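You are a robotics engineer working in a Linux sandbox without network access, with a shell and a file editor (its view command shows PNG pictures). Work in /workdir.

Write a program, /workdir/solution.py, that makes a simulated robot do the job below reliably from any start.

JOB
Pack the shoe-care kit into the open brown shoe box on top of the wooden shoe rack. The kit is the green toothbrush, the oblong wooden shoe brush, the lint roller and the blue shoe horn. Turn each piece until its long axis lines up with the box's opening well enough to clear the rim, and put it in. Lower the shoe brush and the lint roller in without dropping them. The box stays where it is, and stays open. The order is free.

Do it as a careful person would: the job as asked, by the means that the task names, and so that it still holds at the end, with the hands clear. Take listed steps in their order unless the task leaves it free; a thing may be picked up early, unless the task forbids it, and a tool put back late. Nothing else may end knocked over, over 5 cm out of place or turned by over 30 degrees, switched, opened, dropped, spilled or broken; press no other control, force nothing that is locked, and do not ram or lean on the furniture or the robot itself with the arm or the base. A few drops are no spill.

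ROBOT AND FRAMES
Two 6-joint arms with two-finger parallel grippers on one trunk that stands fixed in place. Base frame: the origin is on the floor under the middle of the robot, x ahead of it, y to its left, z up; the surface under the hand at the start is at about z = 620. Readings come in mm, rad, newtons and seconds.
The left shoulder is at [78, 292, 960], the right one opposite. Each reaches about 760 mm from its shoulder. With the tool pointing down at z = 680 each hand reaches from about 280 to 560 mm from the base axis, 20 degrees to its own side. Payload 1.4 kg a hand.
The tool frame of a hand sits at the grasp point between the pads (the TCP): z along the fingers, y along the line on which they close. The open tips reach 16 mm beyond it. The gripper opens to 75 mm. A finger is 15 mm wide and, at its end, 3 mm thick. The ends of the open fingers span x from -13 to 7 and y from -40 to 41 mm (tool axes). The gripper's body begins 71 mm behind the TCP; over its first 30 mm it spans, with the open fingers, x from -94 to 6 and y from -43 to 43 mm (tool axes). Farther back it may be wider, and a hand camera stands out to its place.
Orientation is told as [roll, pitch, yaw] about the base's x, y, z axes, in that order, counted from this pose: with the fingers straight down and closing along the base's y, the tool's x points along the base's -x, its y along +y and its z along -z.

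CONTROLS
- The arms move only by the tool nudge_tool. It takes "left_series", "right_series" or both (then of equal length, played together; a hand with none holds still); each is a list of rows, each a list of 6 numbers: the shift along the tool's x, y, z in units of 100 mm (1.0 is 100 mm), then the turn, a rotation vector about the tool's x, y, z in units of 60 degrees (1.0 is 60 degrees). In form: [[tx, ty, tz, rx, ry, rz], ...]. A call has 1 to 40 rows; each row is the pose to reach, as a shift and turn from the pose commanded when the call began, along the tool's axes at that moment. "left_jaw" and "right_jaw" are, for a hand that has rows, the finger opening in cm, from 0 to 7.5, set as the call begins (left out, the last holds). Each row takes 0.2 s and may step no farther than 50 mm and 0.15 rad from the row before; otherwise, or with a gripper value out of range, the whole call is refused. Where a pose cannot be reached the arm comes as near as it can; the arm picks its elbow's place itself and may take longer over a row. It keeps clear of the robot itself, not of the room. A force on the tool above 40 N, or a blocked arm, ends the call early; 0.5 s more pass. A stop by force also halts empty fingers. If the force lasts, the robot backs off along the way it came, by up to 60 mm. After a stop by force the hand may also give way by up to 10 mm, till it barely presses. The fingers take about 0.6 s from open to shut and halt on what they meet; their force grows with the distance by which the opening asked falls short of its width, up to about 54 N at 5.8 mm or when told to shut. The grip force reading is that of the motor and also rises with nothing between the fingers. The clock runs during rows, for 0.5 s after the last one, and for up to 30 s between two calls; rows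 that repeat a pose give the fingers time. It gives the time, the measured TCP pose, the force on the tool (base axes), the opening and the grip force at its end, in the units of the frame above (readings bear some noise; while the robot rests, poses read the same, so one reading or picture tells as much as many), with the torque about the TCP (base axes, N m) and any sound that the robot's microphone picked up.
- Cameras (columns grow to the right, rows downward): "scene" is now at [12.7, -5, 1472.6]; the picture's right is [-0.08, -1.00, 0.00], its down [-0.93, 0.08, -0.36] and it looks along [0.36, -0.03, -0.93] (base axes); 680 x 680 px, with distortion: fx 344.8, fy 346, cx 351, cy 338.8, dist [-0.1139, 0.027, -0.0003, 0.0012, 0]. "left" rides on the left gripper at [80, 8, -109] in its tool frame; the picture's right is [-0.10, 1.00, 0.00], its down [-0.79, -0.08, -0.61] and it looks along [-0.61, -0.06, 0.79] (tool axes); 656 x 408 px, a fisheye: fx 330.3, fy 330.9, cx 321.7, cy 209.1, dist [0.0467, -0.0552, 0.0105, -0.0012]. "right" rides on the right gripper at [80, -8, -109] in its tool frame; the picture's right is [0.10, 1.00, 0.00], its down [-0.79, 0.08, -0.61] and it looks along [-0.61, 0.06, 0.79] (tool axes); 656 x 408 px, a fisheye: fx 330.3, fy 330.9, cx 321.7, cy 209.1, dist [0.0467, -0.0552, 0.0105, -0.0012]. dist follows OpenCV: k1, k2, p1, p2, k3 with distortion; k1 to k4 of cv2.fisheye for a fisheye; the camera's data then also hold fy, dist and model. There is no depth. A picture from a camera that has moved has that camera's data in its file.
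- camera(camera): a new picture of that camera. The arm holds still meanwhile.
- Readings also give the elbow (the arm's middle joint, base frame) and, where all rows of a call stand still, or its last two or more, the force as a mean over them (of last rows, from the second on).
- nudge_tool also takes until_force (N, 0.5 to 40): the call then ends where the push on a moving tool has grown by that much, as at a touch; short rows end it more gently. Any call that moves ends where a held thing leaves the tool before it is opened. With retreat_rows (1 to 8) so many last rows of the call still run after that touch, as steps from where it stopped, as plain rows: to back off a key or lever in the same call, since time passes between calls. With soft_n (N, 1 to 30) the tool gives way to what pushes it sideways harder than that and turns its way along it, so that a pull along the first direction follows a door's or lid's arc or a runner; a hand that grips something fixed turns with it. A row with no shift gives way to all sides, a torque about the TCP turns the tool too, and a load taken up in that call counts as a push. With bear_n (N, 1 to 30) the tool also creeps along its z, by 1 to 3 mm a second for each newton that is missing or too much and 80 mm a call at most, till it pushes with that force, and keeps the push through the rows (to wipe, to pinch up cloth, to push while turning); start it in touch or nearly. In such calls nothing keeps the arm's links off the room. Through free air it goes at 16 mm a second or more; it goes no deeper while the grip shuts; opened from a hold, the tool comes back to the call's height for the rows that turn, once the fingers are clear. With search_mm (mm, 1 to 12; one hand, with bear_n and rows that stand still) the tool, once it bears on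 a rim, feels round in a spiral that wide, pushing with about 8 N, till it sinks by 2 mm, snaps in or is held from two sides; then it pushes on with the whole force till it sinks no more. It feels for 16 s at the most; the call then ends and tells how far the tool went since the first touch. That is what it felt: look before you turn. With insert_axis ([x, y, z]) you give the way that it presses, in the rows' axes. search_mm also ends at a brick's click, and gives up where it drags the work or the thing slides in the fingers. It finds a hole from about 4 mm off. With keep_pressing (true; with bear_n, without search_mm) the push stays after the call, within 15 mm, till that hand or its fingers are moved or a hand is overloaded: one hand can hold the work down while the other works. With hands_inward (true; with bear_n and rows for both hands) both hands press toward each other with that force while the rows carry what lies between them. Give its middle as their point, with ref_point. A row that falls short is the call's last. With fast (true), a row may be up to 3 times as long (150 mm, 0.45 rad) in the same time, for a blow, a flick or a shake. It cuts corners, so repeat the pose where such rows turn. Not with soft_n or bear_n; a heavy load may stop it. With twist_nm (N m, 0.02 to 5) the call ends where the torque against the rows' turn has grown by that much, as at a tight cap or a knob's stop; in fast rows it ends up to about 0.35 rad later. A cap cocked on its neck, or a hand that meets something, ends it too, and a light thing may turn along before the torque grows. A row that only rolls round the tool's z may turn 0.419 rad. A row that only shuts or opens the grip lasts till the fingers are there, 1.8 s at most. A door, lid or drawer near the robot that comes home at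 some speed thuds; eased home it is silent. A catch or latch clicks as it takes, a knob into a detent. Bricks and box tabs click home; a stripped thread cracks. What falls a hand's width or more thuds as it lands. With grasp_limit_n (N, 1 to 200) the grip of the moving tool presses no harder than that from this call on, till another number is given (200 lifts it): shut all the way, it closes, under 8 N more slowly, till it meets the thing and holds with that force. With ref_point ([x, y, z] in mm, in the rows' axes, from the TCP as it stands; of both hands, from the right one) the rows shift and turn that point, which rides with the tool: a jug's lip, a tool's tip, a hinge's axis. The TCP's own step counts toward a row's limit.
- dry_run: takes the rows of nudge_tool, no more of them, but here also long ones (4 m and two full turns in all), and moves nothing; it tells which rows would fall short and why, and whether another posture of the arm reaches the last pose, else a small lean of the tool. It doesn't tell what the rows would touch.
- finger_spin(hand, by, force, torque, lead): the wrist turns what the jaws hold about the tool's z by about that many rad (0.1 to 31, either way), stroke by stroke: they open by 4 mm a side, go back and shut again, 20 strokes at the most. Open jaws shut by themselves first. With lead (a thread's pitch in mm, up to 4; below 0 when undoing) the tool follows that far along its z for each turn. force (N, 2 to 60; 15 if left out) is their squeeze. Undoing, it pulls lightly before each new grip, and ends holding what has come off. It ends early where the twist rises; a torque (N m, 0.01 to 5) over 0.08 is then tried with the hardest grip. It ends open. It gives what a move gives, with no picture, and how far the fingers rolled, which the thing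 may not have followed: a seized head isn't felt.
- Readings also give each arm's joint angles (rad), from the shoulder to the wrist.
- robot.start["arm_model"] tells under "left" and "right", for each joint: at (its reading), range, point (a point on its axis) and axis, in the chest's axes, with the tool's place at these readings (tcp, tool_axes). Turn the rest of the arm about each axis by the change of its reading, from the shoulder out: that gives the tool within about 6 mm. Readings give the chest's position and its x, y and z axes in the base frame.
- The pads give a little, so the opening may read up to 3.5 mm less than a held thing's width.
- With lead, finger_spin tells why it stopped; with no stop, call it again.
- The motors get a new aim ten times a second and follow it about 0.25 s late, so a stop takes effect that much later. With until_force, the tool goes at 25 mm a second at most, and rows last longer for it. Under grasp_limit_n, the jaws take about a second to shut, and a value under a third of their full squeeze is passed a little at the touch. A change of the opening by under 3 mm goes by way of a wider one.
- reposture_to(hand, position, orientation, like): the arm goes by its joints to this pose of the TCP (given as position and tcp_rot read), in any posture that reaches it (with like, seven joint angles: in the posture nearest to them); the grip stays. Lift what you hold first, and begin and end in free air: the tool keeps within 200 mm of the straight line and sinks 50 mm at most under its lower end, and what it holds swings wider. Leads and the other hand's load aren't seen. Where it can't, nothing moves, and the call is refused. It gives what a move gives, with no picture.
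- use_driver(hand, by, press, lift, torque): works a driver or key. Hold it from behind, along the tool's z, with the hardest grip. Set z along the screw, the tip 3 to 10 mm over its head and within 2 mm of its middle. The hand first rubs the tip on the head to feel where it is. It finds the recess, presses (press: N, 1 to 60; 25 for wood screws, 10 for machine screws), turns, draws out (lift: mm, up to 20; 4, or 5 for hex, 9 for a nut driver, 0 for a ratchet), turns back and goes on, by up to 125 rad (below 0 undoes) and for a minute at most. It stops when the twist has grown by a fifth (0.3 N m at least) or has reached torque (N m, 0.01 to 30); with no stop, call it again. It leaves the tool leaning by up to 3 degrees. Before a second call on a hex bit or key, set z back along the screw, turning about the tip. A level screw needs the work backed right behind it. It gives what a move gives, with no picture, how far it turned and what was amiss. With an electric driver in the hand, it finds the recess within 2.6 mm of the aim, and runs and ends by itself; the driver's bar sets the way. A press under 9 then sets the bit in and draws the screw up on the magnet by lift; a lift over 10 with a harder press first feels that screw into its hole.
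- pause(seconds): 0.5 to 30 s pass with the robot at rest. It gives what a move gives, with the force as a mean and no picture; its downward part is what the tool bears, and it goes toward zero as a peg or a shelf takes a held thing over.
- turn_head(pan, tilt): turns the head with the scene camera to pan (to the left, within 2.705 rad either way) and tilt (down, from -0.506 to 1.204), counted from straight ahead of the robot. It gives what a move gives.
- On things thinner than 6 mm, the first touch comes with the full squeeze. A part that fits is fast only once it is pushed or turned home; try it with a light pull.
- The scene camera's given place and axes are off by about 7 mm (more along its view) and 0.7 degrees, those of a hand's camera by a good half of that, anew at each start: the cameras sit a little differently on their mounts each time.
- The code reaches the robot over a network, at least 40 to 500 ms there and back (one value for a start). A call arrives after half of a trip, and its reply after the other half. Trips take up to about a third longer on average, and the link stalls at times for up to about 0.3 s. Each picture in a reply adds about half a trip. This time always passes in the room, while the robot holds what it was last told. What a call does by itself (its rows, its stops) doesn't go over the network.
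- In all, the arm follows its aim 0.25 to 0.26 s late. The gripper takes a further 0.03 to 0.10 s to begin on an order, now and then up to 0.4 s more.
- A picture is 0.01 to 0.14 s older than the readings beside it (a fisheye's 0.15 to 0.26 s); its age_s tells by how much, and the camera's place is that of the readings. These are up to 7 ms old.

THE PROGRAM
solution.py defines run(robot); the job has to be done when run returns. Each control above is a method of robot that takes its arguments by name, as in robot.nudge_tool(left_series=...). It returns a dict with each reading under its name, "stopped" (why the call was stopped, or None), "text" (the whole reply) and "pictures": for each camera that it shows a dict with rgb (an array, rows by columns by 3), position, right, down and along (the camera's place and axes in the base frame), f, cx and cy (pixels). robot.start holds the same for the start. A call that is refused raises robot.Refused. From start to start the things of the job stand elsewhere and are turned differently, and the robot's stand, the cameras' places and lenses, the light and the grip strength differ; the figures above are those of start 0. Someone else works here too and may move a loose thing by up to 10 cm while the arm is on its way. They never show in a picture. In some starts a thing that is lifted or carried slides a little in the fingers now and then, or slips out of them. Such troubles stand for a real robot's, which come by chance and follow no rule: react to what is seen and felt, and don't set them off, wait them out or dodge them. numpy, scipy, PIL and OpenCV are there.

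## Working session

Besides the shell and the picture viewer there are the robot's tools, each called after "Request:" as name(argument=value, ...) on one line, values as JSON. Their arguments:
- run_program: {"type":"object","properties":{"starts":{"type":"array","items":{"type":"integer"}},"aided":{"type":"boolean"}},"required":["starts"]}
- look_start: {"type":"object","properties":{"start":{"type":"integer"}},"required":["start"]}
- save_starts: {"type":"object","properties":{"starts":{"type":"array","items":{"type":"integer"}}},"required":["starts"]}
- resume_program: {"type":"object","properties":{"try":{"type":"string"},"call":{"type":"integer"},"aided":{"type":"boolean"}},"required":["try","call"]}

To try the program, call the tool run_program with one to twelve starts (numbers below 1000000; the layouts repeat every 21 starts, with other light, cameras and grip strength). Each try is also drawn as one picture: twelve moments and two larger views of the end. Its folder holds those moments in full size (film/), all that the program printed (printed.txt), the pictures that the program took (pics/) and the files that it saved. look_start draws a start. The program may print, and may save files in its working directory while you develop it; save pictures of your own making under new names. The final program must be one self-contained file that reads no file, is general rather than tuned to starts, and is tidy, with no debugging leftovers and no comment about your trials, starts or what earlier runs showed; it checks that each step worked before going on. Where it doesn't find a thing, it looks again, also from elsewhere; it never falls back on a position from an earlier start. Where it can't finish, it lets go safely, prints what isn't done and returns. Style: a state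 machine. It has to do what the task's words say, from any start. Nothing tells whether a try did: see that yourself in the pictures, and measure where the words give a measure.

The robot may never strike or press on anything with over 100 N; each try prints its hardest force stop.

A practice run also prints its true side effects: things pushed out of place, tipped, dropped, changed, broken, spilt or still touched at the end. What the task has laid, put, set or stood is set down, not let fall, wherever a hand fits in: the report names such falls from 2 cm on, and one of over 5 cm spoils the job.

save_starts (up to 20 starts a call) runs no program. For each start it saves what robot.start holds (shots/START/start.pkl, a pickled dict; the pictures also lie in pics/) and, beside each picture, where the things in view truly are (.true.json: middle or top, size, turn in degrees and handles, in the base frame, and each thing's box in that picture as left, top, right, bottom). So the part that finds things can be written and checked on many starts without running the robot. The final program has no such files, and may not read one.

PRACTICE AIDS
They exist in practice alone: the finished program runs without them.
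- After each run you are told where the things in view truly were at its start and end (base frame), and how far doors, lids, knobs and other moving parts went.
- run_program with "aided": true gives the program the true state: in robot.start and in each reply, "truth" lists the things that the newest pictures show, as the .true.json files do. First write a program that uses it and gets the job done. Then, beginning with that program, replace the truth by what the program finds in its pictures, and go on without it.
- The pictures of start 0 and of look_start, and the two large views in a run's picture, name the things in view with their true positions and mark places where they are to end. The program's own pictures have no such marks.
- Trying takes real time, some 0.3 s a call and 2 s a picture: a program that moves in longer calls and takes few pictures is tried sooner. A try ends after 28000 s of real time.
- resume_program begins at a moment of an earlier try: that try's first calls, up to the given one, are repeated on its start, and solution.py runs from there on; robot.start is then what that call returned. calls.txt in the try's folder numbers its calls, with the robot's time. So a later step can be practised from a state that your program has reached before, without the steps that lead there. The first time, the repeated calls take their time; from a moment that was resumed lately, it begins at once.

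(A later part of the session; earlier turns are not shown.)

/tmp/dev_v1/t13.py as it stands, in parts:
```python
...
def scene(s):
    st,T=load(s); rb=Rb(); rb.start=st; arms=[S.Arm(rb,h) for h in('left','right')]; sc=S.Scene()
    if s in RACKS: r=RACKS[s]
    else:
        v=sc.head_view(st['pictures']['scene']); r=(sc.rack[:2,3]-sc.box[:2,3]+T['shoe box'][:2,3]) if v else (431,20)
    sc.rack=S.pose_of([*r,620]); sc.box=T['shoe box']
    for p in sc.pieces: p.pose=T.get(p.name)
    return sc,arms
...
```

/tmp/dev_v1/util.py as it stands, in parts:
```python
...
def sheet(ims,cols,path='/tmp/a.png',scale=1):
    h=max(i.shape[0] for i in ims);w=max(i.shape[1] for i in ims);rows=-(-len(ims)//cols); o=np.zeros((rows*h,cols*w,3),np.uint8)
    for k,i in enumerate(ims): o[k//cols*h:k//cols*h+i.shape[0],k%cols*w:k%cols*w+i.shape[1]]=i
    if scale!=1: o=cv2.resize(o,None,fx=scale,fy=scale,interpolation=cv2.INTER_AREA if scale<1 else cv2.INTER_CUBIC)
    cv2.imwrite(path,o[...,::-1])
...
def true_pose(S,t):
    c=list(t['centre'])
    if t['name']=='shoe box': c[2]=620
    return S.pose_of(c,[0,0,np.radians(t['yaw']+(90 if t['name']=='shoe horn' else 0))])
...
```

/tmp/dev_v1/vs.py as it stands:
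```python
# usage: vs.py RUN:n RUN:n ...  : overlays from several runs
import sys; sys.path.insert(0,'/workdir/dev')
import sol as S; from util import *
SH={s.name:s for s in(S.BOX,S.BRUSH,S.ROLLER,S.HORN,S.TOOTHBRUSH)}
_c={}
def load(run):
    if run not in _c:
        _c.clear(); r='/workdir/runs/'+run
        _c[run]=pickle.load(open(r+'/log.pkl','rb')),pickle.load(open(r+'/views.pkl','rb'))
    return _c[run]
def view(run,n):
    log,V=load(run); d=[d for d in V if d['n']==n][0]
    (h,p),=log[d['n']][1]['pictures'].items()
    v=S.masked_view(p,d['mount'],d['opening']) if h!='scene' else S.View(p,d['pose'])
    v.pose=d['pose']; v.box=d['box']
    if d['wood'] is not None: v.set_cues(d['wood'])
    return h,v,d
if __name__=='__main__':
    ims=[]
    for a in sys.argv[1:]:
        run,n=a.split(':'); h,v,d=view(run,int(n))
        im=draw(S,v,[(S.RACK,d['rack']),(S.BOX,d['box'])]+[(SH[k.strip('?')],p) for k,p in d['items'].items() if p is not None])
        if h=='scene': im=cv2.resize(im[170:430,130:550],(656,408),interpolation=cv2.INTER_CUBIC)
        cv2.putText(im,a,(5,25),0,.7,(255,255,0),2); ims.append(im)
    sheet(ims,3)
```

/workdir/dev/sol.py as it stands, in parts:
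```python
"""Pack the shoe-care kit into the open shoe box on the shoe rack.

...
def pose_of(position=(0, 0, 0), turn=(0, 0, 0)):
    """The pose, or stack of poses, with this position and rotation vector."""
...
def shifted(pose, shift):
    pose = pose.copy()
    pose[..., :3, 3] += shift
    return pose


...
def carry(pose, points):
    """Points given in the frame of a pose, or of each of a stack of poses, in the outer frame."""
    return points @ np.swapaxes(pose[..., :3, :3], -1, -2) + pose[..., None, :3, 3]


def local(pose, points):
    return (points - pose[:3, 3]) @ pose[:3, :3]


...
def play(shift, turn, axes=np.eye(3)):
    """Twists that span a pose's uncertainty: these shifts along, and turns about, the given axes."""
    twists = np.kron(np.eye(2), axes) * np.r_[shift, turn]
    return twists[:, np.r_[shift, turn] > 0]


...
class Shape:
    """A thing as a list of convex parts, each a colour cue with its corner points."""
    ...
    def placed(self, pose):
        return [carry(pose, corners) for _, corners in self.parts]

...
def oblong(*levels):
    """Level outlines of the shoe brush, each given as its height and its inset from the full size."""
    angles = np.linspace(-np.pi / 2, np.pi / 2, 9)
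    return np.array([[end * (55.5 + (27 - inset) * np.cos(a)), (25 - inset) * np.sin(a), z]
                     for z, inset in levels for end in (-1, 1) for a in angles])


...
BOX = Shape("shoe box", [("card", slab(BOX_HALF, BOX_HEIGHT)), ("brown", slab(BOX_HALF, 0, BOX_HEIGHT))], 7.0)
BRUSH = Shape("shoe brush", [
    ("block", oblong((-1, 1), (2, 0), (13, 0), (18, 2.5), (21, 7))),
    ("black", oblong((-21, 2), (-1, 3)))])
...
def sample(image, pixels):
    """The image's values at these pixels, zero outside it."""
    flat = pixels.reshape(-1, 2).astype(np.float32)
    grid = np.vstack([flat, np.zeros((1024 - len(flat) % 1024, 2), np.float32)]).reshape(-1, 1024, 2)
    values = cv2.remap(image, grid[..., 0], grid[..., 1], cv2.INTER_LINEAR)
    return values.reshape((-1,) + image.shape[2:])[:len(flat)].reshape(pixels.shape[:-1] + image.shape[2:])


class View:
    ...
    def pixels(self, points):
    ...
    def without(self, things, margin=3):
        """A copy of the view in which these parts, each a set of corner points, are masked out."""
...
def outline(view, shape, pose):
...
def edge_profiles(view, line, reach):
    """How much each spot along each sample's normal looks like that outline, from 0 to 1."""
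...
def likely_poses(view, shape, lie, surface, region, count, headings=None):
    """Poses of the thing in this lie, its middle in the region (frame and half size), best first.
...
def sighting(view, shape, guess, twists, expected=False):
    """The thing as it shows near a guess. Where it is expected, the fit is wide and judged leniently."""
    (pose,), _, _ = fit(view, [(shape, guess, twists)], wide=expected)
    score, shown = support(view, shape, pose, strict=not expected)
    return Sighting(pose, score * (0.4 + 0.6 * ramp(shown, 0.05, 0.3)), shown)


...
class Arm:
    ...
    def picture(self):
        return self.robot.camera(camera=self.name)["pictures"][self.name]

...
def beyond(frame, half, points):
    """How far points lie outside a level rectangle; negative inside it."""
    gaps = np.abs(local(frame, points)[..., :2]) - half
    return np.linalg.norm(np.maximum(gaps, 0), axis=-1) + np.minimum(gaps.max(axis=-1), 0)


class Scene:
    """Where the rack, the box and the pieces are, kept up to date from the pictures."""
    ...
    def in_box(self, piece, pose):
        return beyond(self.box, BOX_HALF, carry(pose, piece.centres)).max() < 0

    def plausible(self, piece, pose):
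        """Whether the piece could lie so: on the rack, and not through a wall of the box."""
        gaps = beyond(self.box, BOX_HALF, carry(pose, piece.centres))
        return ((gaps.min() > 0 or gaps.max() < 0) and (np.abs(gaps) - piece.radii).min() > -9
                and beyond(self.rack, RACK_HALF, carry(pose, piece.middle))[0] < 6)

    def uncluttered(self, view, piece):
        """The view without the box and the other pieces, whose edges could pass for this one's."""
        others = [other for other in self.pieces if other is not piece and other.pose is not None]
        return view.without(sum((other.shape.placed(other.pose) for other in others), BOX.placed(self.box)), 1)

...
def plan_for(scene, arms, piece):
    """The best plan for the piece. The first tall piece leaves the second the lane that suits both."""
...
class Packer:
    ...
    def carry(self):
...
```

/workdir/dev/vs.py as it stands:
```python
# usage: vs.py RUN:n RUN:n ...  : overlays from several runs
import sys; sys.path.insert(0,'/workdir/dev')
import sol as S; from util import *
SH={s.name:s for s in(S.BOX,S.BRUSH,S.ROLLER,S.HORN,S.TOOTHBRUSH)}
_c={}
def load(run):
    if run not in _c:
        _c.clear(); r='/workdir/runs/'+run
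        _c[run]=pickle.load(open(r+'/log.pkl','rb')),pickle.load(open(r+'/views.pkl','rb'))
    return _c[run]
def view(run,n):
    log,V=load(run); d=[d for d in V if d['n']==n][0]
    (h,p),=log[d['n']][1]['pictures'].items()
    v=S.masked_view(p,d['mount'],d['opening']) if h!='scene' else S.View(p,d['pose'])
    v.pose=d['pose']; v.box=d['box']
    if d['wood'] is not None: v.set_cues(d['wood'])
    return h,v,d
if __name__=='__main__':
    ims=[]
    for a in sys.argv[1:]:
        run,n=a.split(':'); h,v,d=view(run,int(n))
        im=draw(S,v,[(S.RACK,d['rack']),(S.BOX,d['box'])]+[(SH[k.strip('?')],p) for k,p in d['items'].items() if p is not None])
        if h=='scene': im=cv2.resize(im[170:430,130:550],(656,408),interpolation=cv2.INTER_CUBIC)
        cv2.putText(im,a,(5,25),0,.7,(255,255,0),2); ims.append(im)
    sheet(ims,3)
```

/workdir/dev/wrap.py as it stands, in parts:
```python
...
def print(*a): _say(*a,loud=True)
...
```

View /tmp/a.png

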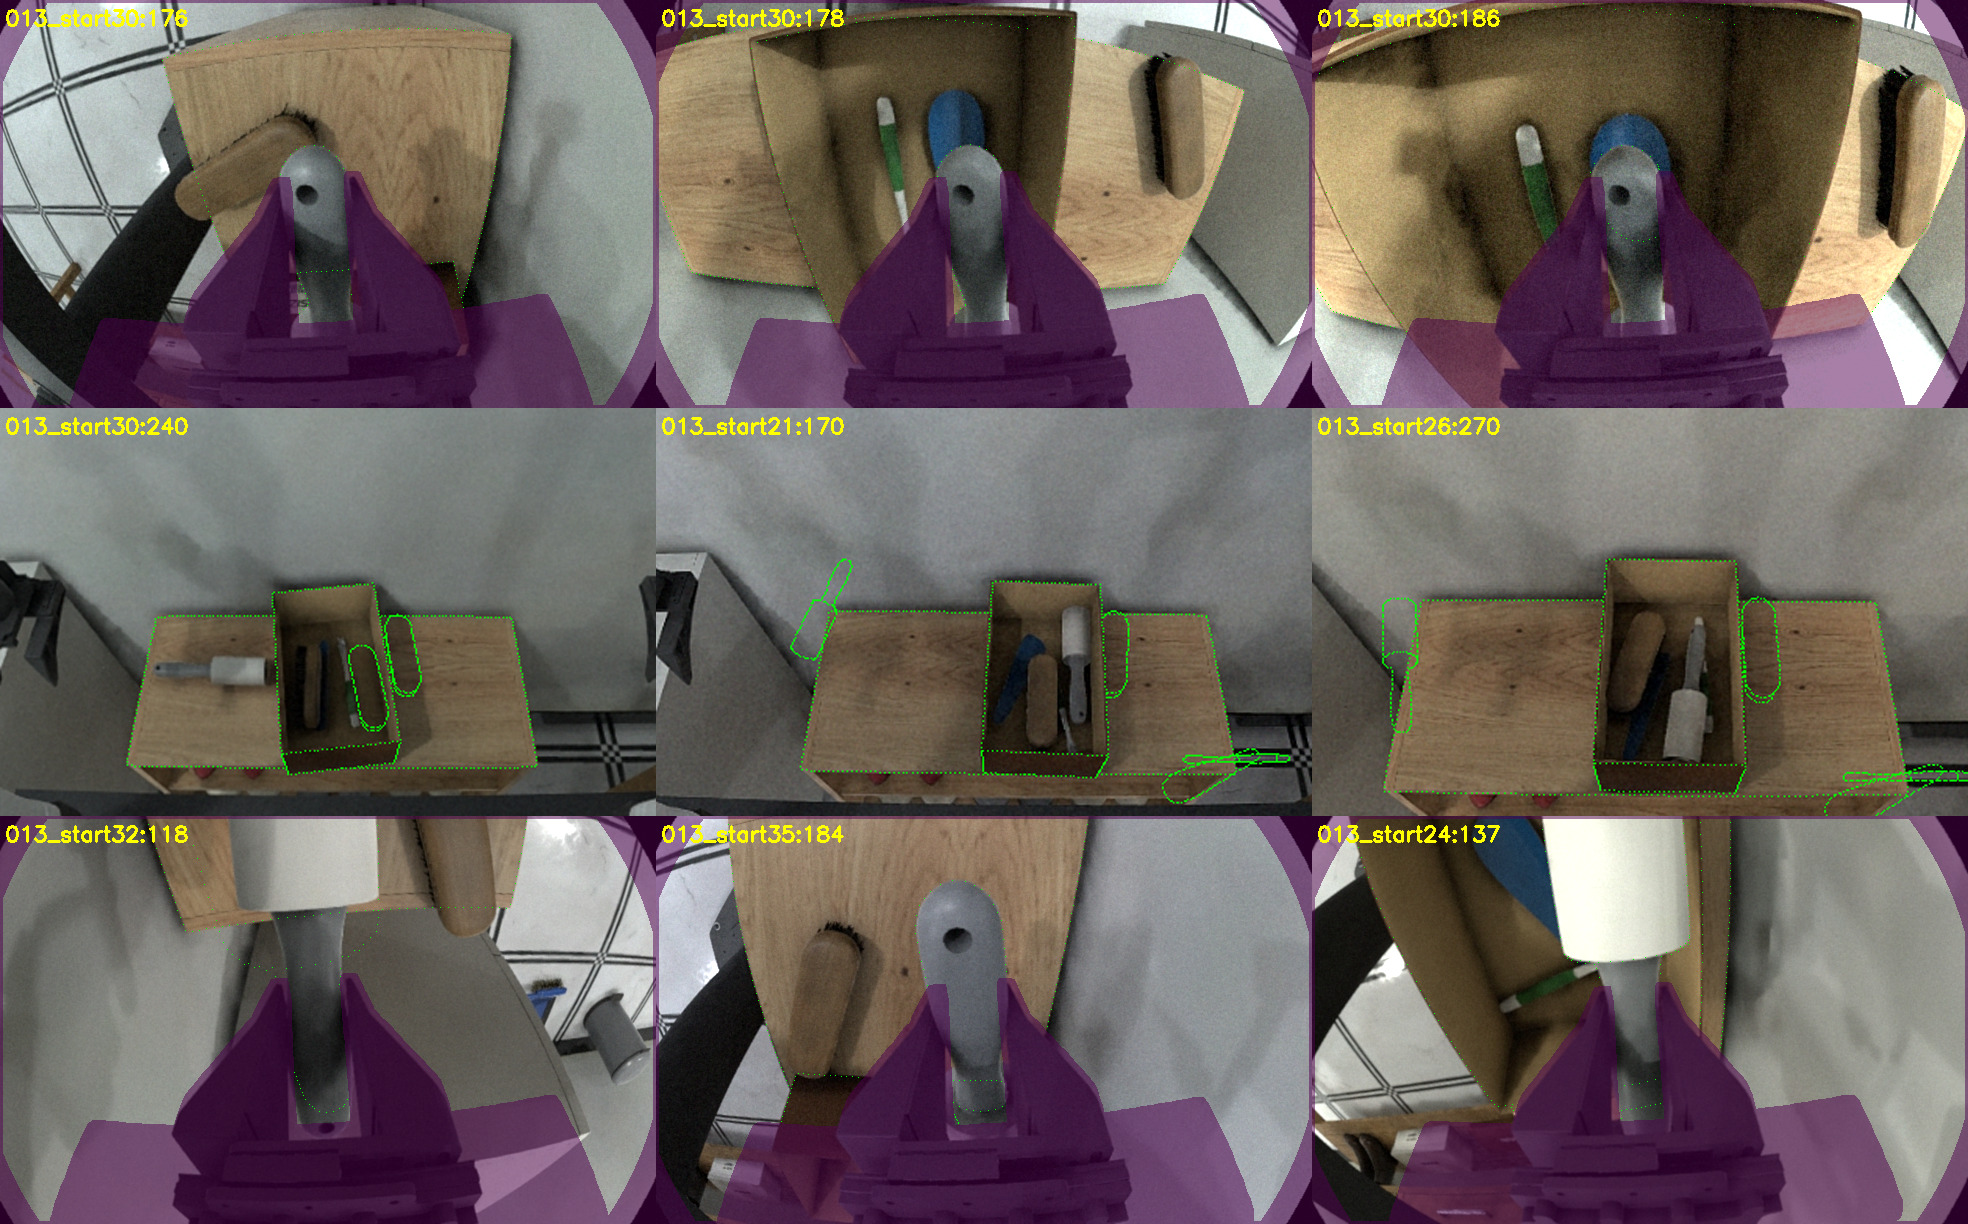

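```bash
cd /workdir/dev; for n in "shoe brush" "lint roller" "shoe horn" "toothbrush"; do echo $n; grep -h "^\[4 .*search $n" ../runs/01[0-3]*/trace.txt | sed 's/.*\] \(0\.[0-9]*\)\/.*/\1/' | sort | tr '\n' ' '; echo; done
cat > t30.py <<'E'
# room for the brush with the roller anywhere in the box
from t13 import *
from multiprocessing import Pool
def job(a):
    s,k=a; rng=np.random.default_rng(s*100+k); sc,arms=scene(s)
    if s==8: sc.rack[0,3]=430
    if any(p.pose is None for p in sc.pieces): return None
    sc.pieces=sc.pieces[2:]; r,b=sc.pieces
    while True:
        u=[rng.uniform(-40,40),rng.uniform(-35,35),rng.uniform(-.5,.5)+np.pi*rng.integers(2)]
        pose=sc.box@S.pose_of([u[0],u[1],28],[0,0,u[2]])
        if S.beyond(sc.box,S.BOX_HALF-3,S.carry(pose,r.shape.points)).max()<0: break
    r.pose,r.packed=pose,True
    pl=S.plan_for(sc,arms,b); print(s,np.round(u,2),'%.2f'%pl.strain,flush=True)
if __name__=='__main__':
    cv2.setNumThreads(1)
    with Pool(2) as P: R=P.map(job,[(s,k) for k in range(3) for s in range(21)],1)
E
OMP_NUM_THREADS=1 python t30.py > /tmp/t30.txt; awk '{print $NF}' /tmp/t30.txt | sort -n | tr '\n' ' '
```

```text
shoe brush
0.58 0.58 0.60 0.61 0.61 0.62 0.66 0.67 0.68 0.69 0.73 0.75 0.76 0.76 0.78 0.78 0.78 0.79 0.79 0.79 0.80 0.81 0.82 0.82 0.83 0.83 0.83 0.83 0.84 0.84 0.84 0.84 0.85 0.85 0.85 0.85 0.85 0.86 0.87 0.87 
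lint roller
0.72 0.73 0.74 0.76 0.77 0.78 0.80 0.81 0.81 0.81 0.81 0.82 0.82 0.82 0.83 0.83 0.83 0.83 0.83 0.84 0.84 0.84 0.85 0.85 0.85 0.85 0.85 0.85 0.85 0.85 0.86 0.86 0.86 0.86 0.86 0.86 0.86 0.86 0.87 0.88 
shoe horn
0.88 0.88 0.90 0.91 0.91 0.91 0.92 0.92 0.92 0.92 0.92 0.93 0.93 0.93 0.93 0.93 0.93 0.93 0.93 0.93 0.93 0.93 0.93 0.93 0.94 0.94 0.94 0.94 0.94 0.94 0.94 0.94 0.94 0.94 0.94 0.94 0.94 0.94 0.94 0.95 
toothbrush
0.81 0.81 0.81 0.81 0.82 0.83 0.83 0.83 0.83 0.84 0.84 0.84 0.84 0.84 0.84 0.84 0.85 0.85 0.85 0.86 0.86 0.86 0.86 0.86 0.86 0.86 0.86 0.86 0.86 0.86 0.86 0.86 0.86 0.87 0.87 0.87 0.87 0.88 0.88 0.88 
0.13 0.14 0.17 0.18 0.20 0.21 0.22 0.25 0.27 0.30 0.30 0.31 0.32 0.35 0.35 0.36 0.38 0.40 0.42 0.42 0.42 0.42 0.43 0.43 0.43 0.44 0.45 0.46 0.46 0.46 0.46 0.47 0.50 0.51 0.51 0.53 0.53 0.54 0.57 0.58 0.59 0.59 0.59 0.60 0.60 0.60 0.61 0.62 0.62 0.62 0.63 0.65 0.66 0.66 0.66 0.69 0.69 0.74 0.75 0.76 0.80 0.81 0.96 
```

```bash
cd /workdir/dev; cat > t31.py <<'E'
# brush candidates on the rack, true and ghost, with per-colour support
from vs import *
import os
from multiprocessing import Pool
DEG=S.DEG
def job(run):
    res=[]
    log,V=load(run)
    heads=[d['n'] for d in V if 'mount' not in d]; hands=[d['n'] for d in V if 'mount' in d and 'left' in log[d['n']][1]['pictures'] and d['tool'][2,3]>780]
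    for n in [heads[0],heads[-1]]+hands[:2]+hands[-4:-3]:
        h,v,d=view(run,n)
        if not v.cues: continue
        sc=S.Scene(); sc.rack,sc.box=d['rack'],d['box']; T={}
        for tag,r in log[:n+1]:
            for t in r.get('truth',[]): T[t['name']]=t
        if 'shoe brush' not in T: continue
        off=d['box'][:2,3]-T['shoe box']['centre'][:2]
        for o in sc.pieces[:3]:
            if o.name in T: o.pose=S.shifted(true_pose(S,T[o.name]),np.r_[off,0])
        p=sc.pieces[3]; c=np.array(T[p.name]['centre']); u=sc.uncluttered(v,p); tw=S.play([7,7,0],[0,0,4*DEG])
        for g in S.likely_poses(u,p.shape,np.eye(4),S.TOP,(sc.rack,S.RACK_HALF),14):
            s=S.sighting(u,p.shape,g,tw)
            if not sc.plausible(p,s.pose) or sc.in_box(p,s.pose) or s.score<.4: continue
            e=np.linalg.norm(s.pose[:2,3]-off-c[:2]); line=S.outline(u,p.shape,s.pose); best=S.edge_profiles(u,line,1)[1].max(axis=1)
            res.append(dict(run=run,n=n,h=h,e=e,score=s.score,shown=s.shown,pose=s.pose,best=best,cues=line.cues,pts=S.local(s.pose,line.points)))
    return res
if __name__=='__main__':
    cv2.setNumThreads(1)
    runs=[r for r in sorted(os.listdir('../runs')) if r.startswith(('010','011','012','013'))]
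    with Pool(2) as p: R=sum(p.map(job,runs,1),[])
    pickle.dump(R,open('/tmp/t31.pkl','wb'))
E
time OMP_NUM_THREADS=1 python t31.py
cat > t32.py <<'E'
import pickle,numpy as np
R=pickle.load(open('/tmp/t31.pkl','rb'))
def f(r):
    b=r['best'][r['cues']=='black']; k=r['best'][r['cues']=='block']
    return '%s:%d e%3.0f score %.2f shown %.2f block %.2f black %.2f (%d/%d)'%(r['run'],r['n'],r['e'],r['score'],r['shown'],k.mean(),b.mean() if len(b) else -1,len(b),len(k))
for h in('scene','left'):
    T={}
    for r in R:
        if r['h']==h and r['e']<12 and r['score']>T.get((r['run'],r['n']),{'score':0})['score']: T[r['run'],r['n']]=r
    print(h,'TRUE',len(T))
    for r in sorted(T.values(),key=lambda r:r['score'])[:14]: print('  ',f(r))
    print(h,'GHOST')
    G={}
    for r in R:
        if r['h']==h and r['e']>70 and r['score']>G.get((r['run'],r['n']),{'score':0})['score']: G[r['run'],r['n']]=r
    for r in sorted(G.values(),key=lambda r:-r['score'])[:14]: print('  ',f(r))
E
python t32.py
```

```text
scene TRUE 39
   013_start34:4 e  5 score 0.58 shown 1.00 block 0.70 black 0.35 (46/105)
   011_start10:4 e  6 score 0.59 shown 1.00 block 0.76 black 0.24 (45/105)
   011_start13:4 e  3 score 0.60 shown 1.00 block 0.74 black 0.31 (46/105)
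   012_start13:4 e  9 score 0.61 shown 1.00 block 0.74 black 0.34 (46/104)
   012_start31:4 e  3 score 0.62 shown 1.00 block 0.76 black 0.32 (45/105)
   013_start24:4 e  4 score 0.66 shown 1.00 block 0.86 black 0.24 (45/105)
   012_start10:4 e 10 score 0.66 shown 1.00 block 0.76 black 0.19 (18/105)
   010_start3:4 e  3 score 0.67 shown 1.00 block 0.85 black 0.29 (44/105)
   013_start35:4 e  2 score 0.68 shown 1.00 block 0.86 black 0.28 (44/105)
   011_start14:4 e  2 score 0.69 shown 1.00 block 0.84 black 0.37 (44/105)
   010_start0:4 e  4 score 0.72 shown 1.00 block 0.83 black 0.51 (45/104)
   013_start36:4 e  3 score 0.75 shown 1.00 block 0.91 black 0.41 (45/105)
   010_start1:4 e  3 score 0.76 shown 1.00 block 0.86 black 0.55 (45/105)
   012_start22:4 e  2 score 0.76 shown 1.00 block 0.87 black 0.55 (45/105)
scene GHOST
   013_start30:242 e196 score 0.67 shown 0.76 block 0.78 black 0.16 (18/96)
   011_start9:139 e167 score 0.65 shown 0.79 block 0.77 black 0.13 (18/100)
   013_start30:4 e401 score 0.65 shown 0.66 block 0.76 black 0.05 (12/85)
   011_start12:147 e154 score 0.65 shown 0.96 block 0.75 black 0.12 (16/101)
   010_start4:133 e183 score 0.65 shown 0.95 block 0.73 black 0.22 (14/96)
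   013_start21:170 e164 score 0.65 shown 0.44 block 0.75 black 0.02 (7/60)
   011_start15:4 e424 score 0.64 shown 1.00 block 0.75 black 0.05 (16/104)
   010_start0:160 e120 score 0.64 shown 0.49 block 0.74 black 0.05 (8/64)
   011_start17:141 e107 score 0.63 shown 0.60 block 0.76 black 0.12 (11/61)
   013_start33:198 e124 score 0.63 shown 0.91 block 0.74 black 0.06 (16/97)
   011_start12:4 e434 score 0.62 shown 1.00 block 0.73 black 0.06 (17/105)
   011_start9:4 e403 score 0.62 shown 0.68 block 0.73 black 0.05 (14/88)
   012_start28:201 e158 score 0.62 shown 1.00 block 0.72 black 0.13 (18/105)
   013_start26:270 e191 score 0.62 shown 0.77 block 0.74 black 0.10 (19/96)
left TRUE 108
   011_start13:164 e  3 score 0.45 shown 0.66 block 0.47 black -1.00 (0/74)
   013_start24:7 e  6 score 0.50 shown 1.00 block 0.67 black 0.05 (36/102)
   012_start31:7 e  1 score 0.50 shown 1.00 block 0.67 black 0.04 (36/104)
   011_start10:7 e  5 score 0.51 shown 1.00 block 0.69 black 0.06 (38/103)
   012_start10:7 e  5 score 0.52 shown 1.00 block 0.70 black 0.05 (38/103)
   010_start3:7 e  2 score 0.53 shown 1.00 block 0.71 black 0.07 (37/102)
   013_start34:7 e  1 score 0.53 shown 1.00 block 0.69 black 0.15 (39/104)
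   012_start13:7 e  8 score 0.55 shown 1.00 block 0.72 black 0.14 (39/104)
   011_start10:117 e  3 score 0.55 shown 0.70 block 0.57 black -1.00 (0/79)
   010_start1:7 e  2 score 0.56 shown 1.00 block 0.72 black 0.12 (35/102)
   012_start22:7 e  3 score 0.56 shown 1.00 block 0.73 black 0.10 (34/102)
   013_start24:163 e 10 score 0.57 shown 0.91 block 0.59 black -1.00 (0/95)
   011_start13:7 e  8 score 0.57 shown 1.00 block 0.73 black 0.17 (39/104)
   013_start36:7 e  1 score 0.59 shown 1.00 block 0.78 black 0.07 (34/102)
left GHOST
   013_start23:180 e441 score 0.78 shown 0.33 block 0.82 black -1.00 (0/49)
   012_start25:125 e109 score 0.65 shown 0.27 block 0.75 black -1.00 (0/38)
   012_start25:169 e 77 score 0.58 shown 0.89 block 0.62 black 0.06 (5/91)
   011_start7:7 e505 score 0.56 shown 0.75 block 0.65 black 0.40 (33/81)
   012_start18:7 e295 score 0.55 shown 1.00 block 0.66 black 0.03 (19/104)
   012_start20:7 e288 score 0.54 shown 1.00 block 0.63 black 0.03 (16/105)
   010_start4:77 e205 score 0.53 shown 0.30 block 0.69 black 0.02 (8/36)
   013_start27:7 e294 score 0.51 shown 1.00 block 0.60 black 0.03 (17/104)
   011_start7:74 e 73 score 0.51 shown 0.78 block 0.52 black 0.52 (37/76)
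   011_start9:75 e 78 score 0.51 shown 0.86 block 0.58 black 0.27 (18/87)
   013_start34:223 e189 score 0.50 shown 0.70 block 0.63 black 0.19 (26/75)
   013_start30:143 e 80 score 0.50 shown 0.62 block 0.60 black 0.29 (17/58)
   013_start27:175 e142 score 0.50 shown 0.92 block 0.55 black 0.18 (9/94)
   011_start13:136 e182 score 0.50 shown 0.48 block 0.59 black 0.06 (9/60)
real	1m49.899s
user	3m34.679s
sys	0m1.925s
```

```bash
cd /workdir/dev; cat > t33.py <<'E'
from vs import *
R=pickle.load(open('/tmp/t31.pkl','rb'))
def crop(run,n,true):
    r=max((r for r in R if r['run']==run and r['n']==n and (r['e']<12 if true else r['e']>70)),key=lambda r:r['score'])
    h,v,d=view(run,n); c=v.pixels(r['pose'][:3,3]); w=42 if h=='scene' else 105; z=320/(2*w)
    im=v.picture['rgb']; im=np.clip(im*(110/im.mean()),0,255).astype(np.uint8)
    M=np.array([[z,0,160-z*c[0]],[0,z,160-z*c[1]]]); a=cv2.warpAffine(im,M,(320,320),flags=cv2.INTER_CUBIC); b=a.copy()
    px=v.pixels(S.carry(r['pose'],r['pts']))
    for u,s,cu in zip(px,r['best'],r['cues']):
        q=M@np.r_[u,1]; cv2.circle(b,(int(q[0]),int(q[1])),2 if cu=='block' else 1,(int(255*(1-s)),int(255*s),255*(cu=='black')),-1)
    cv2.putText(a,'%s:%d %.2f'%(run,n,r['score']),(3,15),0,.5,(255,255,0),1)
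    return [a,b]
ims=[]
for run,n,t in [('013_start34',4,1),('011_start10',4,1),('010_start3',4,1),('013_start24',7,1),('012_start31',7,1),('013_start34',7,1),('011_start13',164,1),('013_start30',242,0),('011_start12',147,0),('011_start15',4,0),('013_start23',180,0),('012_start18',7,0)]: ims+=crop(run,n,t)
sheet(ims,6)
E
python t33.py
```

```text
(no output)
```

View /tmp/a.png

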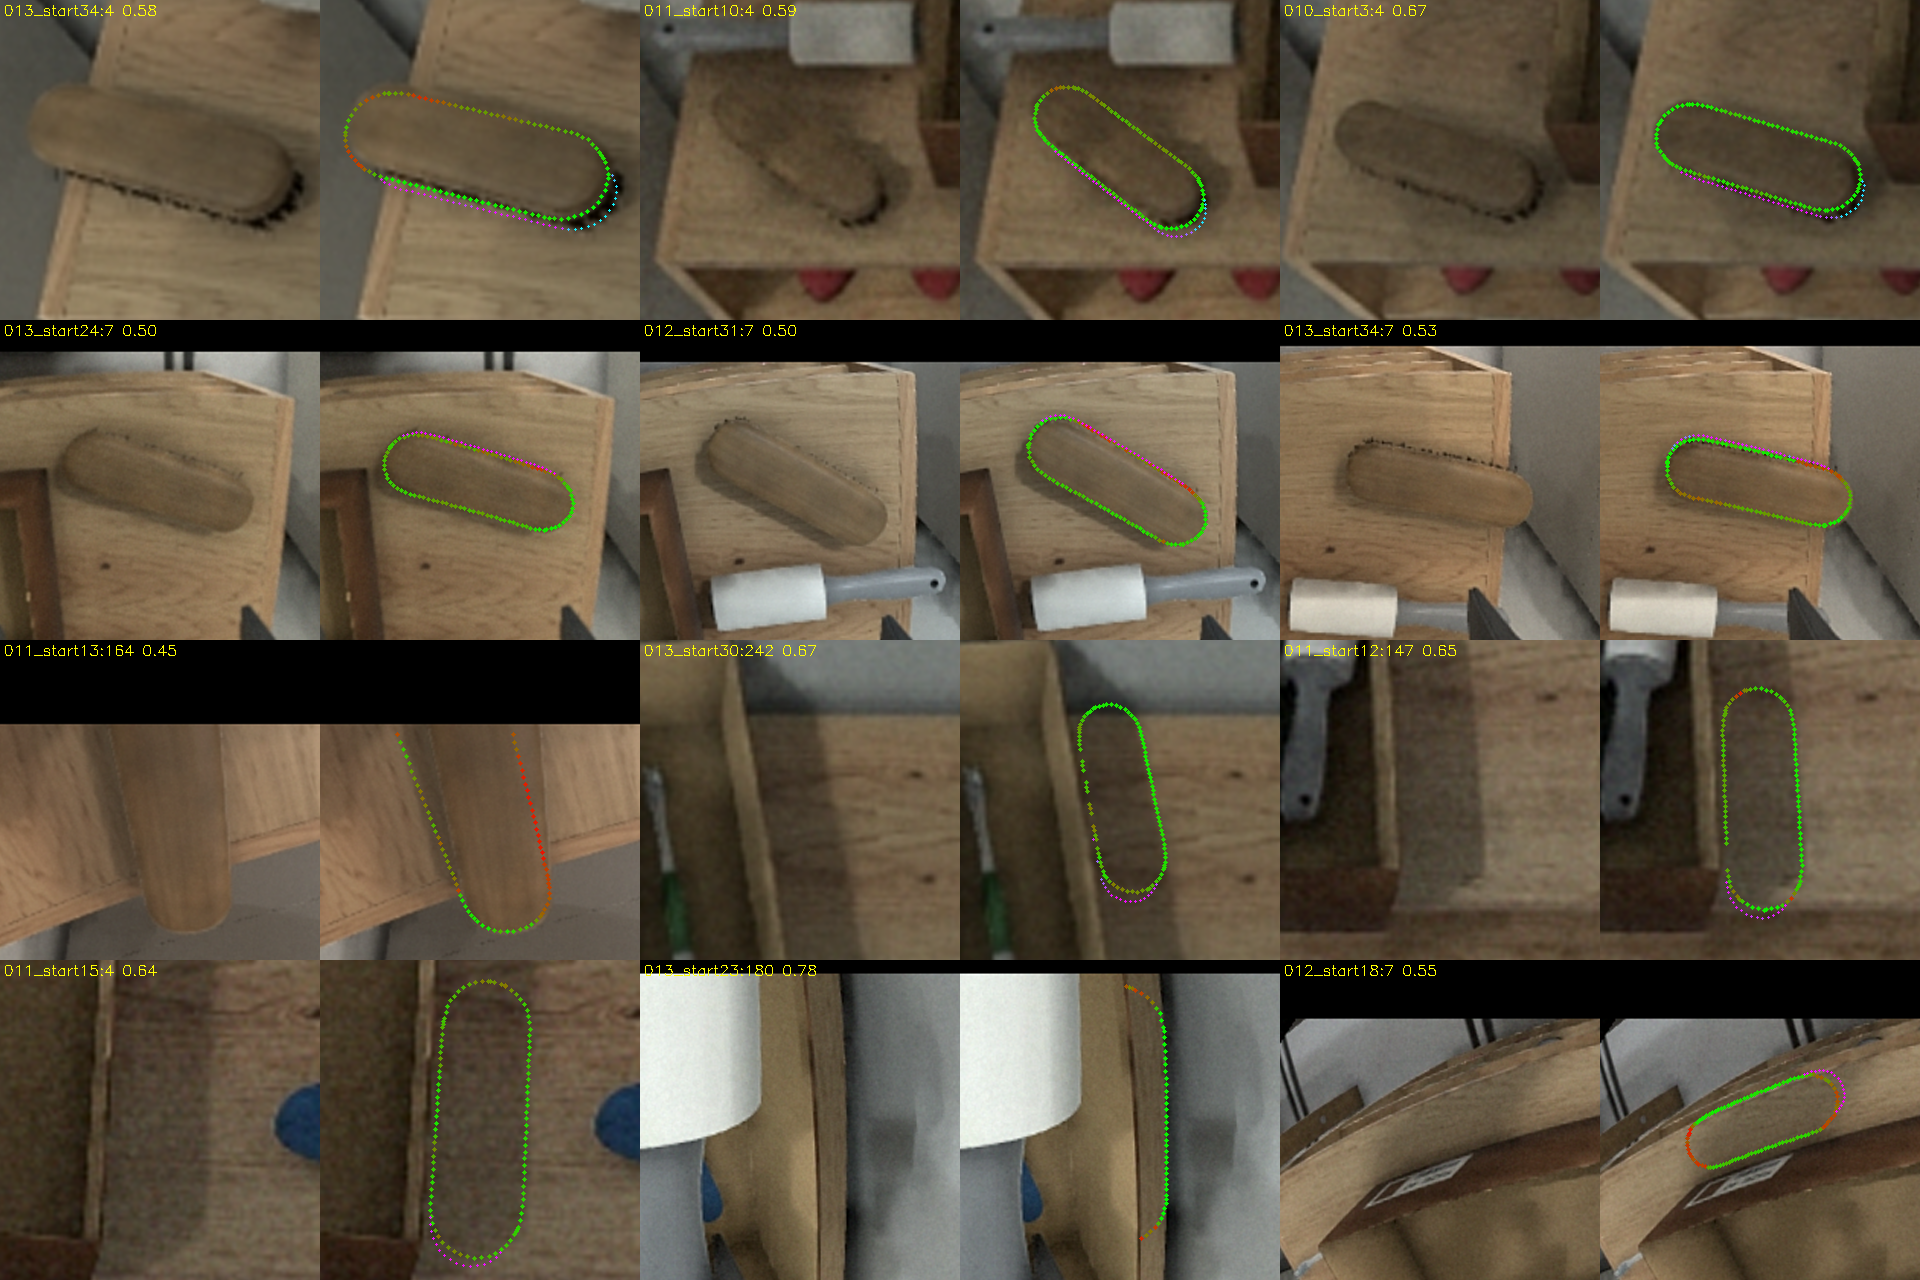

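```bash
cd /workdir/dev; cat > t34.py <<'E'
from vs import *
from multiprocessing import Pool
R=pickle.load(open('/tmp/t31.pkl','rb'))
def job(run):
    out=[]
    for n in sorted({r['n'] for r in R if r['run']==run}):
        h,v,d=view(run,n); u=v.without(S.BOX.placed(d['box']),1)
        for r in R:
            if r['run']!=run or r['n']!=n: continue
            r=dict(r); f={}
            for name,lv in dict(cur=((-21,2),(-1,3)),a=((-17,3),(-1,3)),b=((-14,3),(-1,3))).items():
                sh=S.Shape('b',[S.BRUSH.parts[0],('black',S.oblong(*lv))])
                L=S.outline(u,sh,r['pose']); m=L.cues=='black'
                st=np.arange(-6,6.1,.5); P=L.pixels[m][:,None]+st[:,None]*L.normals[m][:,None]
                f[name]=dict(light=S.sample(v.tones,P)[...,0]-d['wood'][0] if m.any() else np.zeros((0,25)),best=S.edge_profiles(u,L,1)[1].max(axis=1)[m] if len(m) else m)
            r['f']=f; out.append(r)
    return out
if __name__=='__main__':
    cv2.setNumThreads(1)
    with Pool(2) as p: O=sum(p.map(job,sorted({r['run'] for r in R}),1),[])
    pickle.dump(O,open('/tmp/t34.pkl','wb'))
E
time OMP_NUM_THREADS=1 python t34.py
cat > t35.py <<'E'
import pickle,numpy as np
R=pickle.load(open('/tmp/t34.pkl','rb'))
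def top(x,k=8): return np.sort(x)[-k:].mean() if len(x) else -1
def f(r):
    k=r['best'][r['cues']=='block']; s='%-16s block %.2f/%3d'%(r['run']+':%d'%r['n'],k.sum()/(len(k)+3),len(k))
    for m in('cur','a','b'):
        L=r['f'][m]['light']; b=r['f'][m]['best']
        dark=-L[:,7:15].min(1) if len(L) else L[:,0]; ridge=(np.minimum(L[:,:5].max(1),L[:,17:].max(1))+dark) if len(L) else dark
        s+=' | n%2d edge %5.2f dark %5.2f ridge %5.2f'%(len(b),top(b),top(dark),top(ridge))
    return s
for h in('scene','left'):
    T={};G={}
    for r in R:
        if r['h']==h and r['e']<12 and r['score']>T.get((r['run'],r['n']),{'score':0})['score']: T[r['run'],r['n']]=r
        if r['h']==h and r['e']>70 and r['score']>G.get((r['run'],r['n']),{'score':0})['score']: G[r['run'],r['n']]=r
    print(h,'TRUE',len(T))
    for r in sorted(T.values(),key=lambda r:r['score'])[:13]: print(f(r))
    print(h,'GHOST')
    for r in sorted(G.values(),key=lambda r:-r['score'])[:13]: print(f(r))
E
python t35.py
```

```text
scene TRUE 39
013_start34:4    block 0.68/105 | n46 edge  0.95 dark  1.44 ridge  1.00 | n44 edge  0.94 dark  1.39 ridge  1.07 | n41 edge  0.90 dark  1.37 ridge  1.10
011_start10:4    block 0.74/105 | n45 edge  0.85 dark  0.88 ridge  0.48 | n15 edge  0.87 dark  0.92 ridge  0.58 | n13 edge  0.83 dark  0.88 ridge  0.60
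011_start13:4    block 0.72/105 | n46 edge  0.93 dark  1.12 ridge  0.86 | n42 edge  0.89 dark  1.09 ridge  0.87 | n41 edge  0.81 dark  1.08 ridge  0.87
012_start13:4    block 0.72/104 | n46 edge  0.91 dark  0.95 ridge  0.49 | n43 edge  0.92 dark  1.05 ridge  0.69 | n41 edge  0.92 dark  0.99 ridge  0.68
012_start31:4    block 0.74/105 | n45 edge  0.89 dark  0.99 ridge  0.66 | n15 edge  0.89 dark  0.98 ridge  0.75 | n13 edge  0.88 dark  0.98 ridge  0.77
013_start24:4    block 0.83/105 | n45 edge  0.77 dark  1.03 ridge  0.73 | n41 edge  0.66 dark  0.92 ridge  0.70 | n14 edge  0.60 dark  0.90 ridge  0.68
012_start10:4    block 0.74/105 | n18 edge  0.33 dark  0.75 ridge  0.58 | n14 edge  0.24 dark  0.66 ridge  0.50 | n13 edge  0.19 dark  0.61 ridge  0.44
010_start3:4     block 0.83/105 | n44 edge  0.88 dark  0.98 ridge  0.72 | n41 edge  0.83 dark  0.97 ridge  0.71 | n40 edge  0.74 dark  0.95 ridge  0.68
013_start35:4    block 0.84/105 | n44 edge  0.76 dark  0.96 ridge  0.59 | n41 edge  0.56 dark  0.92 ridge  0.58 | n39 edge  0.44 dark  0.91 ridge  0.59
011_start14:4    block 0.82/105 | n44 edge  0.89 dark  1.06 ridge  0.71 | n40 edge  0.79 dark  1.01 ridge  0.70 | n38 edge  0.63 dark  0.96 ridge  0.74
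010_start0:4     block 0.81/104 | n45 edge  0.83 dark  0.90 ridge  0.78 | n42 edge  0.72 dark  0.91 ridge  0.82 | n41 edge  0.57 dark  0.90 ridge  0.81
013_start36:4    block 0.89/105 | n45 edge  0.88 dark  1.06 ridge  0.78 | n42 edge  0.82 dark  1.02 ridge  0.78 | n41 edge  0.79 dark  1.00 ridge  0.79
010_start1:4     block 0.84/105 | n45 edge  0.93 dark  1.20 ridge  0.88 | n42 edge  0.88 dark  1.15 ridge  0.89 | n40 edge  0.79 dark  1.14 ridge  0.89
scene GHOST
013_start30:242  block 0.76/ 96 | n18 edge  0.27 dark  0.63 ridge  0.04 | n16 edge  0.27 dark  0.65 ridge  0.03 | n15 edge  0.26 dark  0.65 ridge  0.03
011_start9:139   block 0.75/100 | n18 edge  0.21 dark  0.59 ridge  0.10 | n13 edge  0.15 dark  0.52 ridge  0.03 | n13 edge  0.16 dark  0.53 ridge  0.02
013_start30:4    block 0.73/ 85 | n12 edge  0.07 dark  0.33 ridge -0.02 | n12 edge  0.06 dark  0.36 ridge  0.00 | n11 edge  0.06 dark  0.35 ridge -0.01
011_start12:147  block 0.73/101 | n16 edge  0.16 dark  0.63 ridge  0.13 | n12 edge  0.11 dark  0.60 ridge  0.08 | n10 edge  0.09 dark  0.57 ridge  0.05
010_start4:133   block 0.71/ 96 | n14 edge  0.35 dark  0.70 ridge -0.02 | n 9 edge  0.20 dark  0.61 ridge -0.06 | n 5 edge  0.17 dark  0.64 ridge -0.08
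013_start21:170  block 0.72/ 60 | n 7 edge  0.02 dark  0.36 ridge -0.03 | n 5 edge  0.02 dark  0.35 ridge -0.07 | n 5 edge  0.03 dark  0.36 ridge -0.11
011_start15:4    block 0.73/104 | n16 edge  0.07 dark  0.39 ridge  0.04 | n10 edge  0.04 dark  0.33 ridge  0.02 | n10 edge  0.04 dark  0.34 ridge  0.03
010_start0:160   block 0.70/ 64 | n 8 edge  0.05 dark  0.32 ridge -0.01 | n 6 edge  0.05 dark  0.33 ridge  0.02 | n 6 edge  0.05 dark  0.34 ridge  0.02
011_start17:141  block 0.72/ 61 | n11 edge  0.14 dark  0.45 ridge -0.00 | n 8 edge  0.16 dark  0.48 ridge  0.02 | n 8 edge  0.17 dark  0.51 ridge  0.03
013_start33:198  block 0.72/ 97 | n16 edge  0.10 dark  0.52 ridge  0.02 | n15 edge  0.09 dark  0.54 ridge  0.04 | n13 edge  0.08 dark  0.52 ridge  0.03
011_start12:4    block 0.71/105 | n17 edge  0.07 dark  0.36 ridge -0.00 | n12 edge  0.06 dark  0.31 ridge -0.03 | n10 edge  0.05 dark  0.29 ridge -0.03
011_start9:4     block 0.71/ 88 | n14 edge  0.06 dark  0.35 ridge -0.03 | n13 edge  0.06 dark  0.37 ridge -0.00 | n11 edge  0.06 dark  0.36 ridge -0.01
012_start28:201  block 0.70/105 | n18 edge  0.20 dark  0.67 ridge  0.04 | n15 edge  0.22 dark  0.64 ridge  0.03 | n13 edge  0.24 dark  0.63 ridge  0.04
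left TRUE 108
011_start13:164  block 0.45/ 74 | n 0 edge -1.00 dark -1.00 ridge -1.00 | n 0 edge -1.00 dark -1.00 ridge -1.00 | n 0 edge -1.00 dark -1.00 ridge -1.00
013_start24:7    block 0.65/102 | n36 edge  0.08 dark  0.39 ridge  0.19 | n 0 edge -1.00 dark -1.00 ridge -1.00 | n 0 edge -1.00 dark -1.00 ridge -1.00
012_start31:7    block 0.65/104 | n36 edge  0.10 dark  0.35 ridge  0.13 | n 0 edge -1.00 dark -1.00 ridge -1.00 | n 0 edge -1.00 dark -1.00 ridge -1.00
011_start10:7    block 0.67/103 | n38 edge  0.07 dark  0.40 ridge  0.26 | n33 edge  0.06 dark  0.35 ridge  0.19 | n 2 edge  0.02 dark  0.26 ridge -0.06
012_start10:7    block 0.68/103 | n38 edge  0.08 dark  0.44 ridge  0.24 | n33 edge  0.06 dark  0.34 ridge  0.17 | n 2 edge  0.02 dark  0.29 ridge  0.00
010_start3:7     block 0.69/102 | n37 edge  0.12 dark  0.48 ridge  0.28 | n31 edge  0.06 dark  0.46 ridge  0.27 | n 0 edge -1.00 dark -1.00 ridge -1.00
013_start34:7    block 0.67/104 | n39 edge  0.41 dark  0.57 ridge  0.38 | n34 edge  0.31 dark  0.55 ridge  0.42 | n 5 edge  0.31 dark  0.54 ridge  0.20
012_start13:7    block 0.70/104 | n39 edge  0.36 dark  0.53 ridge  0.28 | n35 edge  0.35 dark  0.58 ridge  0.35 | n 5 edge  0.30 dark  0.54 ridge  0.12
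011_start10:117  block 0.55/ 79 | n 0 edge -1.00 dark -1.00 ridge -1.00 | n 0 edge -1.00 dark -1.00 ridge -1.00 | n 0 edge -1.00 dark -1.00 ridge -1.00
010_start1:7     block 0.70/102 | n35 edge  0.26 dark  0.51 ridge  0.29 | n 0 edge -1.00 dark -1.00 ridge -1.00 | n 0 edge -1.00 dark -1.00 ridge -1.00
012_start22:7    block 0.71/102 | n34 edge  0.22 dark  0.49 ridge  0.26 | n 0 edge -1.00 dark -1.00 ridge -1.00 | n 0 edge -1.00 dark -1.00 ridge -1.00
013_start24:163  block 0.57/ 95 | n 0 edge -1.00 dark -1.00 ridge -1.00 | n 0 edge -1.00 dark -1.00 ridge -1.00 | n 0 edge -1.00 dark -1.00 ridge -1.00
011_start13:7    block 0.71/104 | n39 edge  0.40 dark  0.56 ridge  0.29 | n35 edge  0.52 dark  0.68 ridge  0.36 | n32 edge  0.44 dark  0.63 ridge  0.39
left GHOST
013_start23:180  block 0.78/ 49 | n 0 edge -1.00 dark -1.00 ridge -1.00 | n 0 edge -1.00 dark -1.00 ridge -1.00 | n 0 edge -1.00 dark -1.00 ridge -1.00
012_start25:125  block 0.70/ 38 | n 2 edge  0.04 dark -0.49 ridge -0.02 | n 1 edge  0.01 dark -0.46 ridge -0.01 | n 0 edge -1.00 dark -1.00 ridge -1.00
012_start25:169  block 0.60/ 91 | n 5 edge  0.06 dark  0.55 ridge  0.02 | n 0 edge -1.00 dark -1.00 ridge -1.00 | n 0 edge -1.00 dark -1.00 ridge -1.00
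011_start7:7     block 0.62/ 81 | n33 edge  0.84 dark  0.94 ridge  0.20 | n32 edge  0.75 dark  0.95 ridge  0.25 | n32 edge  0.68 dark  0.95 ridge  0.25
012_start18:7    block 0.64/104 | n19 edge  0.05 dark  0.32 ridge  0.03 | n15 edge  0.04 dark  0.31 ridge  0.01 | n13 edge  0.03 dark  0.31 ridge  0.01
012_start20:7    block 0.61/105 | n16 edge  0.06 dark  0.19 ridge  0.07 | n12 edge  0.04 dark  0.13 ridge  0.05 | n10 edge  0.02 dark  0.10 ridge  0.04
010_start4:77    block 0.64/ 36 | n12 edge  0.02 dark  0.05 ridge  0.01 | n12 edge  0.03 dark  0.07 ridge  0.02 | n11 edge  0.03 dark  0.01 ridge  0.03
013_start27:7    block 0.59/104 | n17 edge  0.05 dark  0.24 ridge  0.05 | n11 edge  0.02 dark  0.12 ridge  0.02 | n 9 edge  0.02 dark  0.09 ridge  0.02
011_start7:74    block 0.50/ 76 | n37 edge  0.97 dark  2.35 ridge  1.23 | n35 edge  0.96 dark  1.27 ridge  0.12 | n34 edge  0.86 dark  1.27 ridge  0.14
011_start9:75    block 0.56/ 87 | n18 edge  0.54 dark  1.00 ridge  0.02 | n14 edge  0.50 dark  1.03 ridge  0.02 | n13 edge  0.52 dark  1.06 ridge  0.07
013_start34:223  block 0.61/ 75 | n27 edge  0.42 dark  0.64 ridge  0.12 | n26 edge  0.36 dark  0.61 ridge  0.16 | n25 edge  0.31 dark  0.61 ridge  0.18
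013_start30:143  block 0.57/ 58 | n17 edge  0.57 dark  1.20 ridge  0.11 | n14 edge  0.69 dark  1.22 ridge  0.10 | n13 edge  0.69 dark  1.29 ridge  0.12
013_start27:175  block 0.54/ 94 | n 9 edge  0.19 dark  0.49 ridge  0.09 | n 0 edge -1.00 dark -1.00 ridge -1.00 | n 0 edge -1.00 dark -1.00 ridge -1.00
real	0m8.586s
user	0m14.453s
sys	0m1.106s
```

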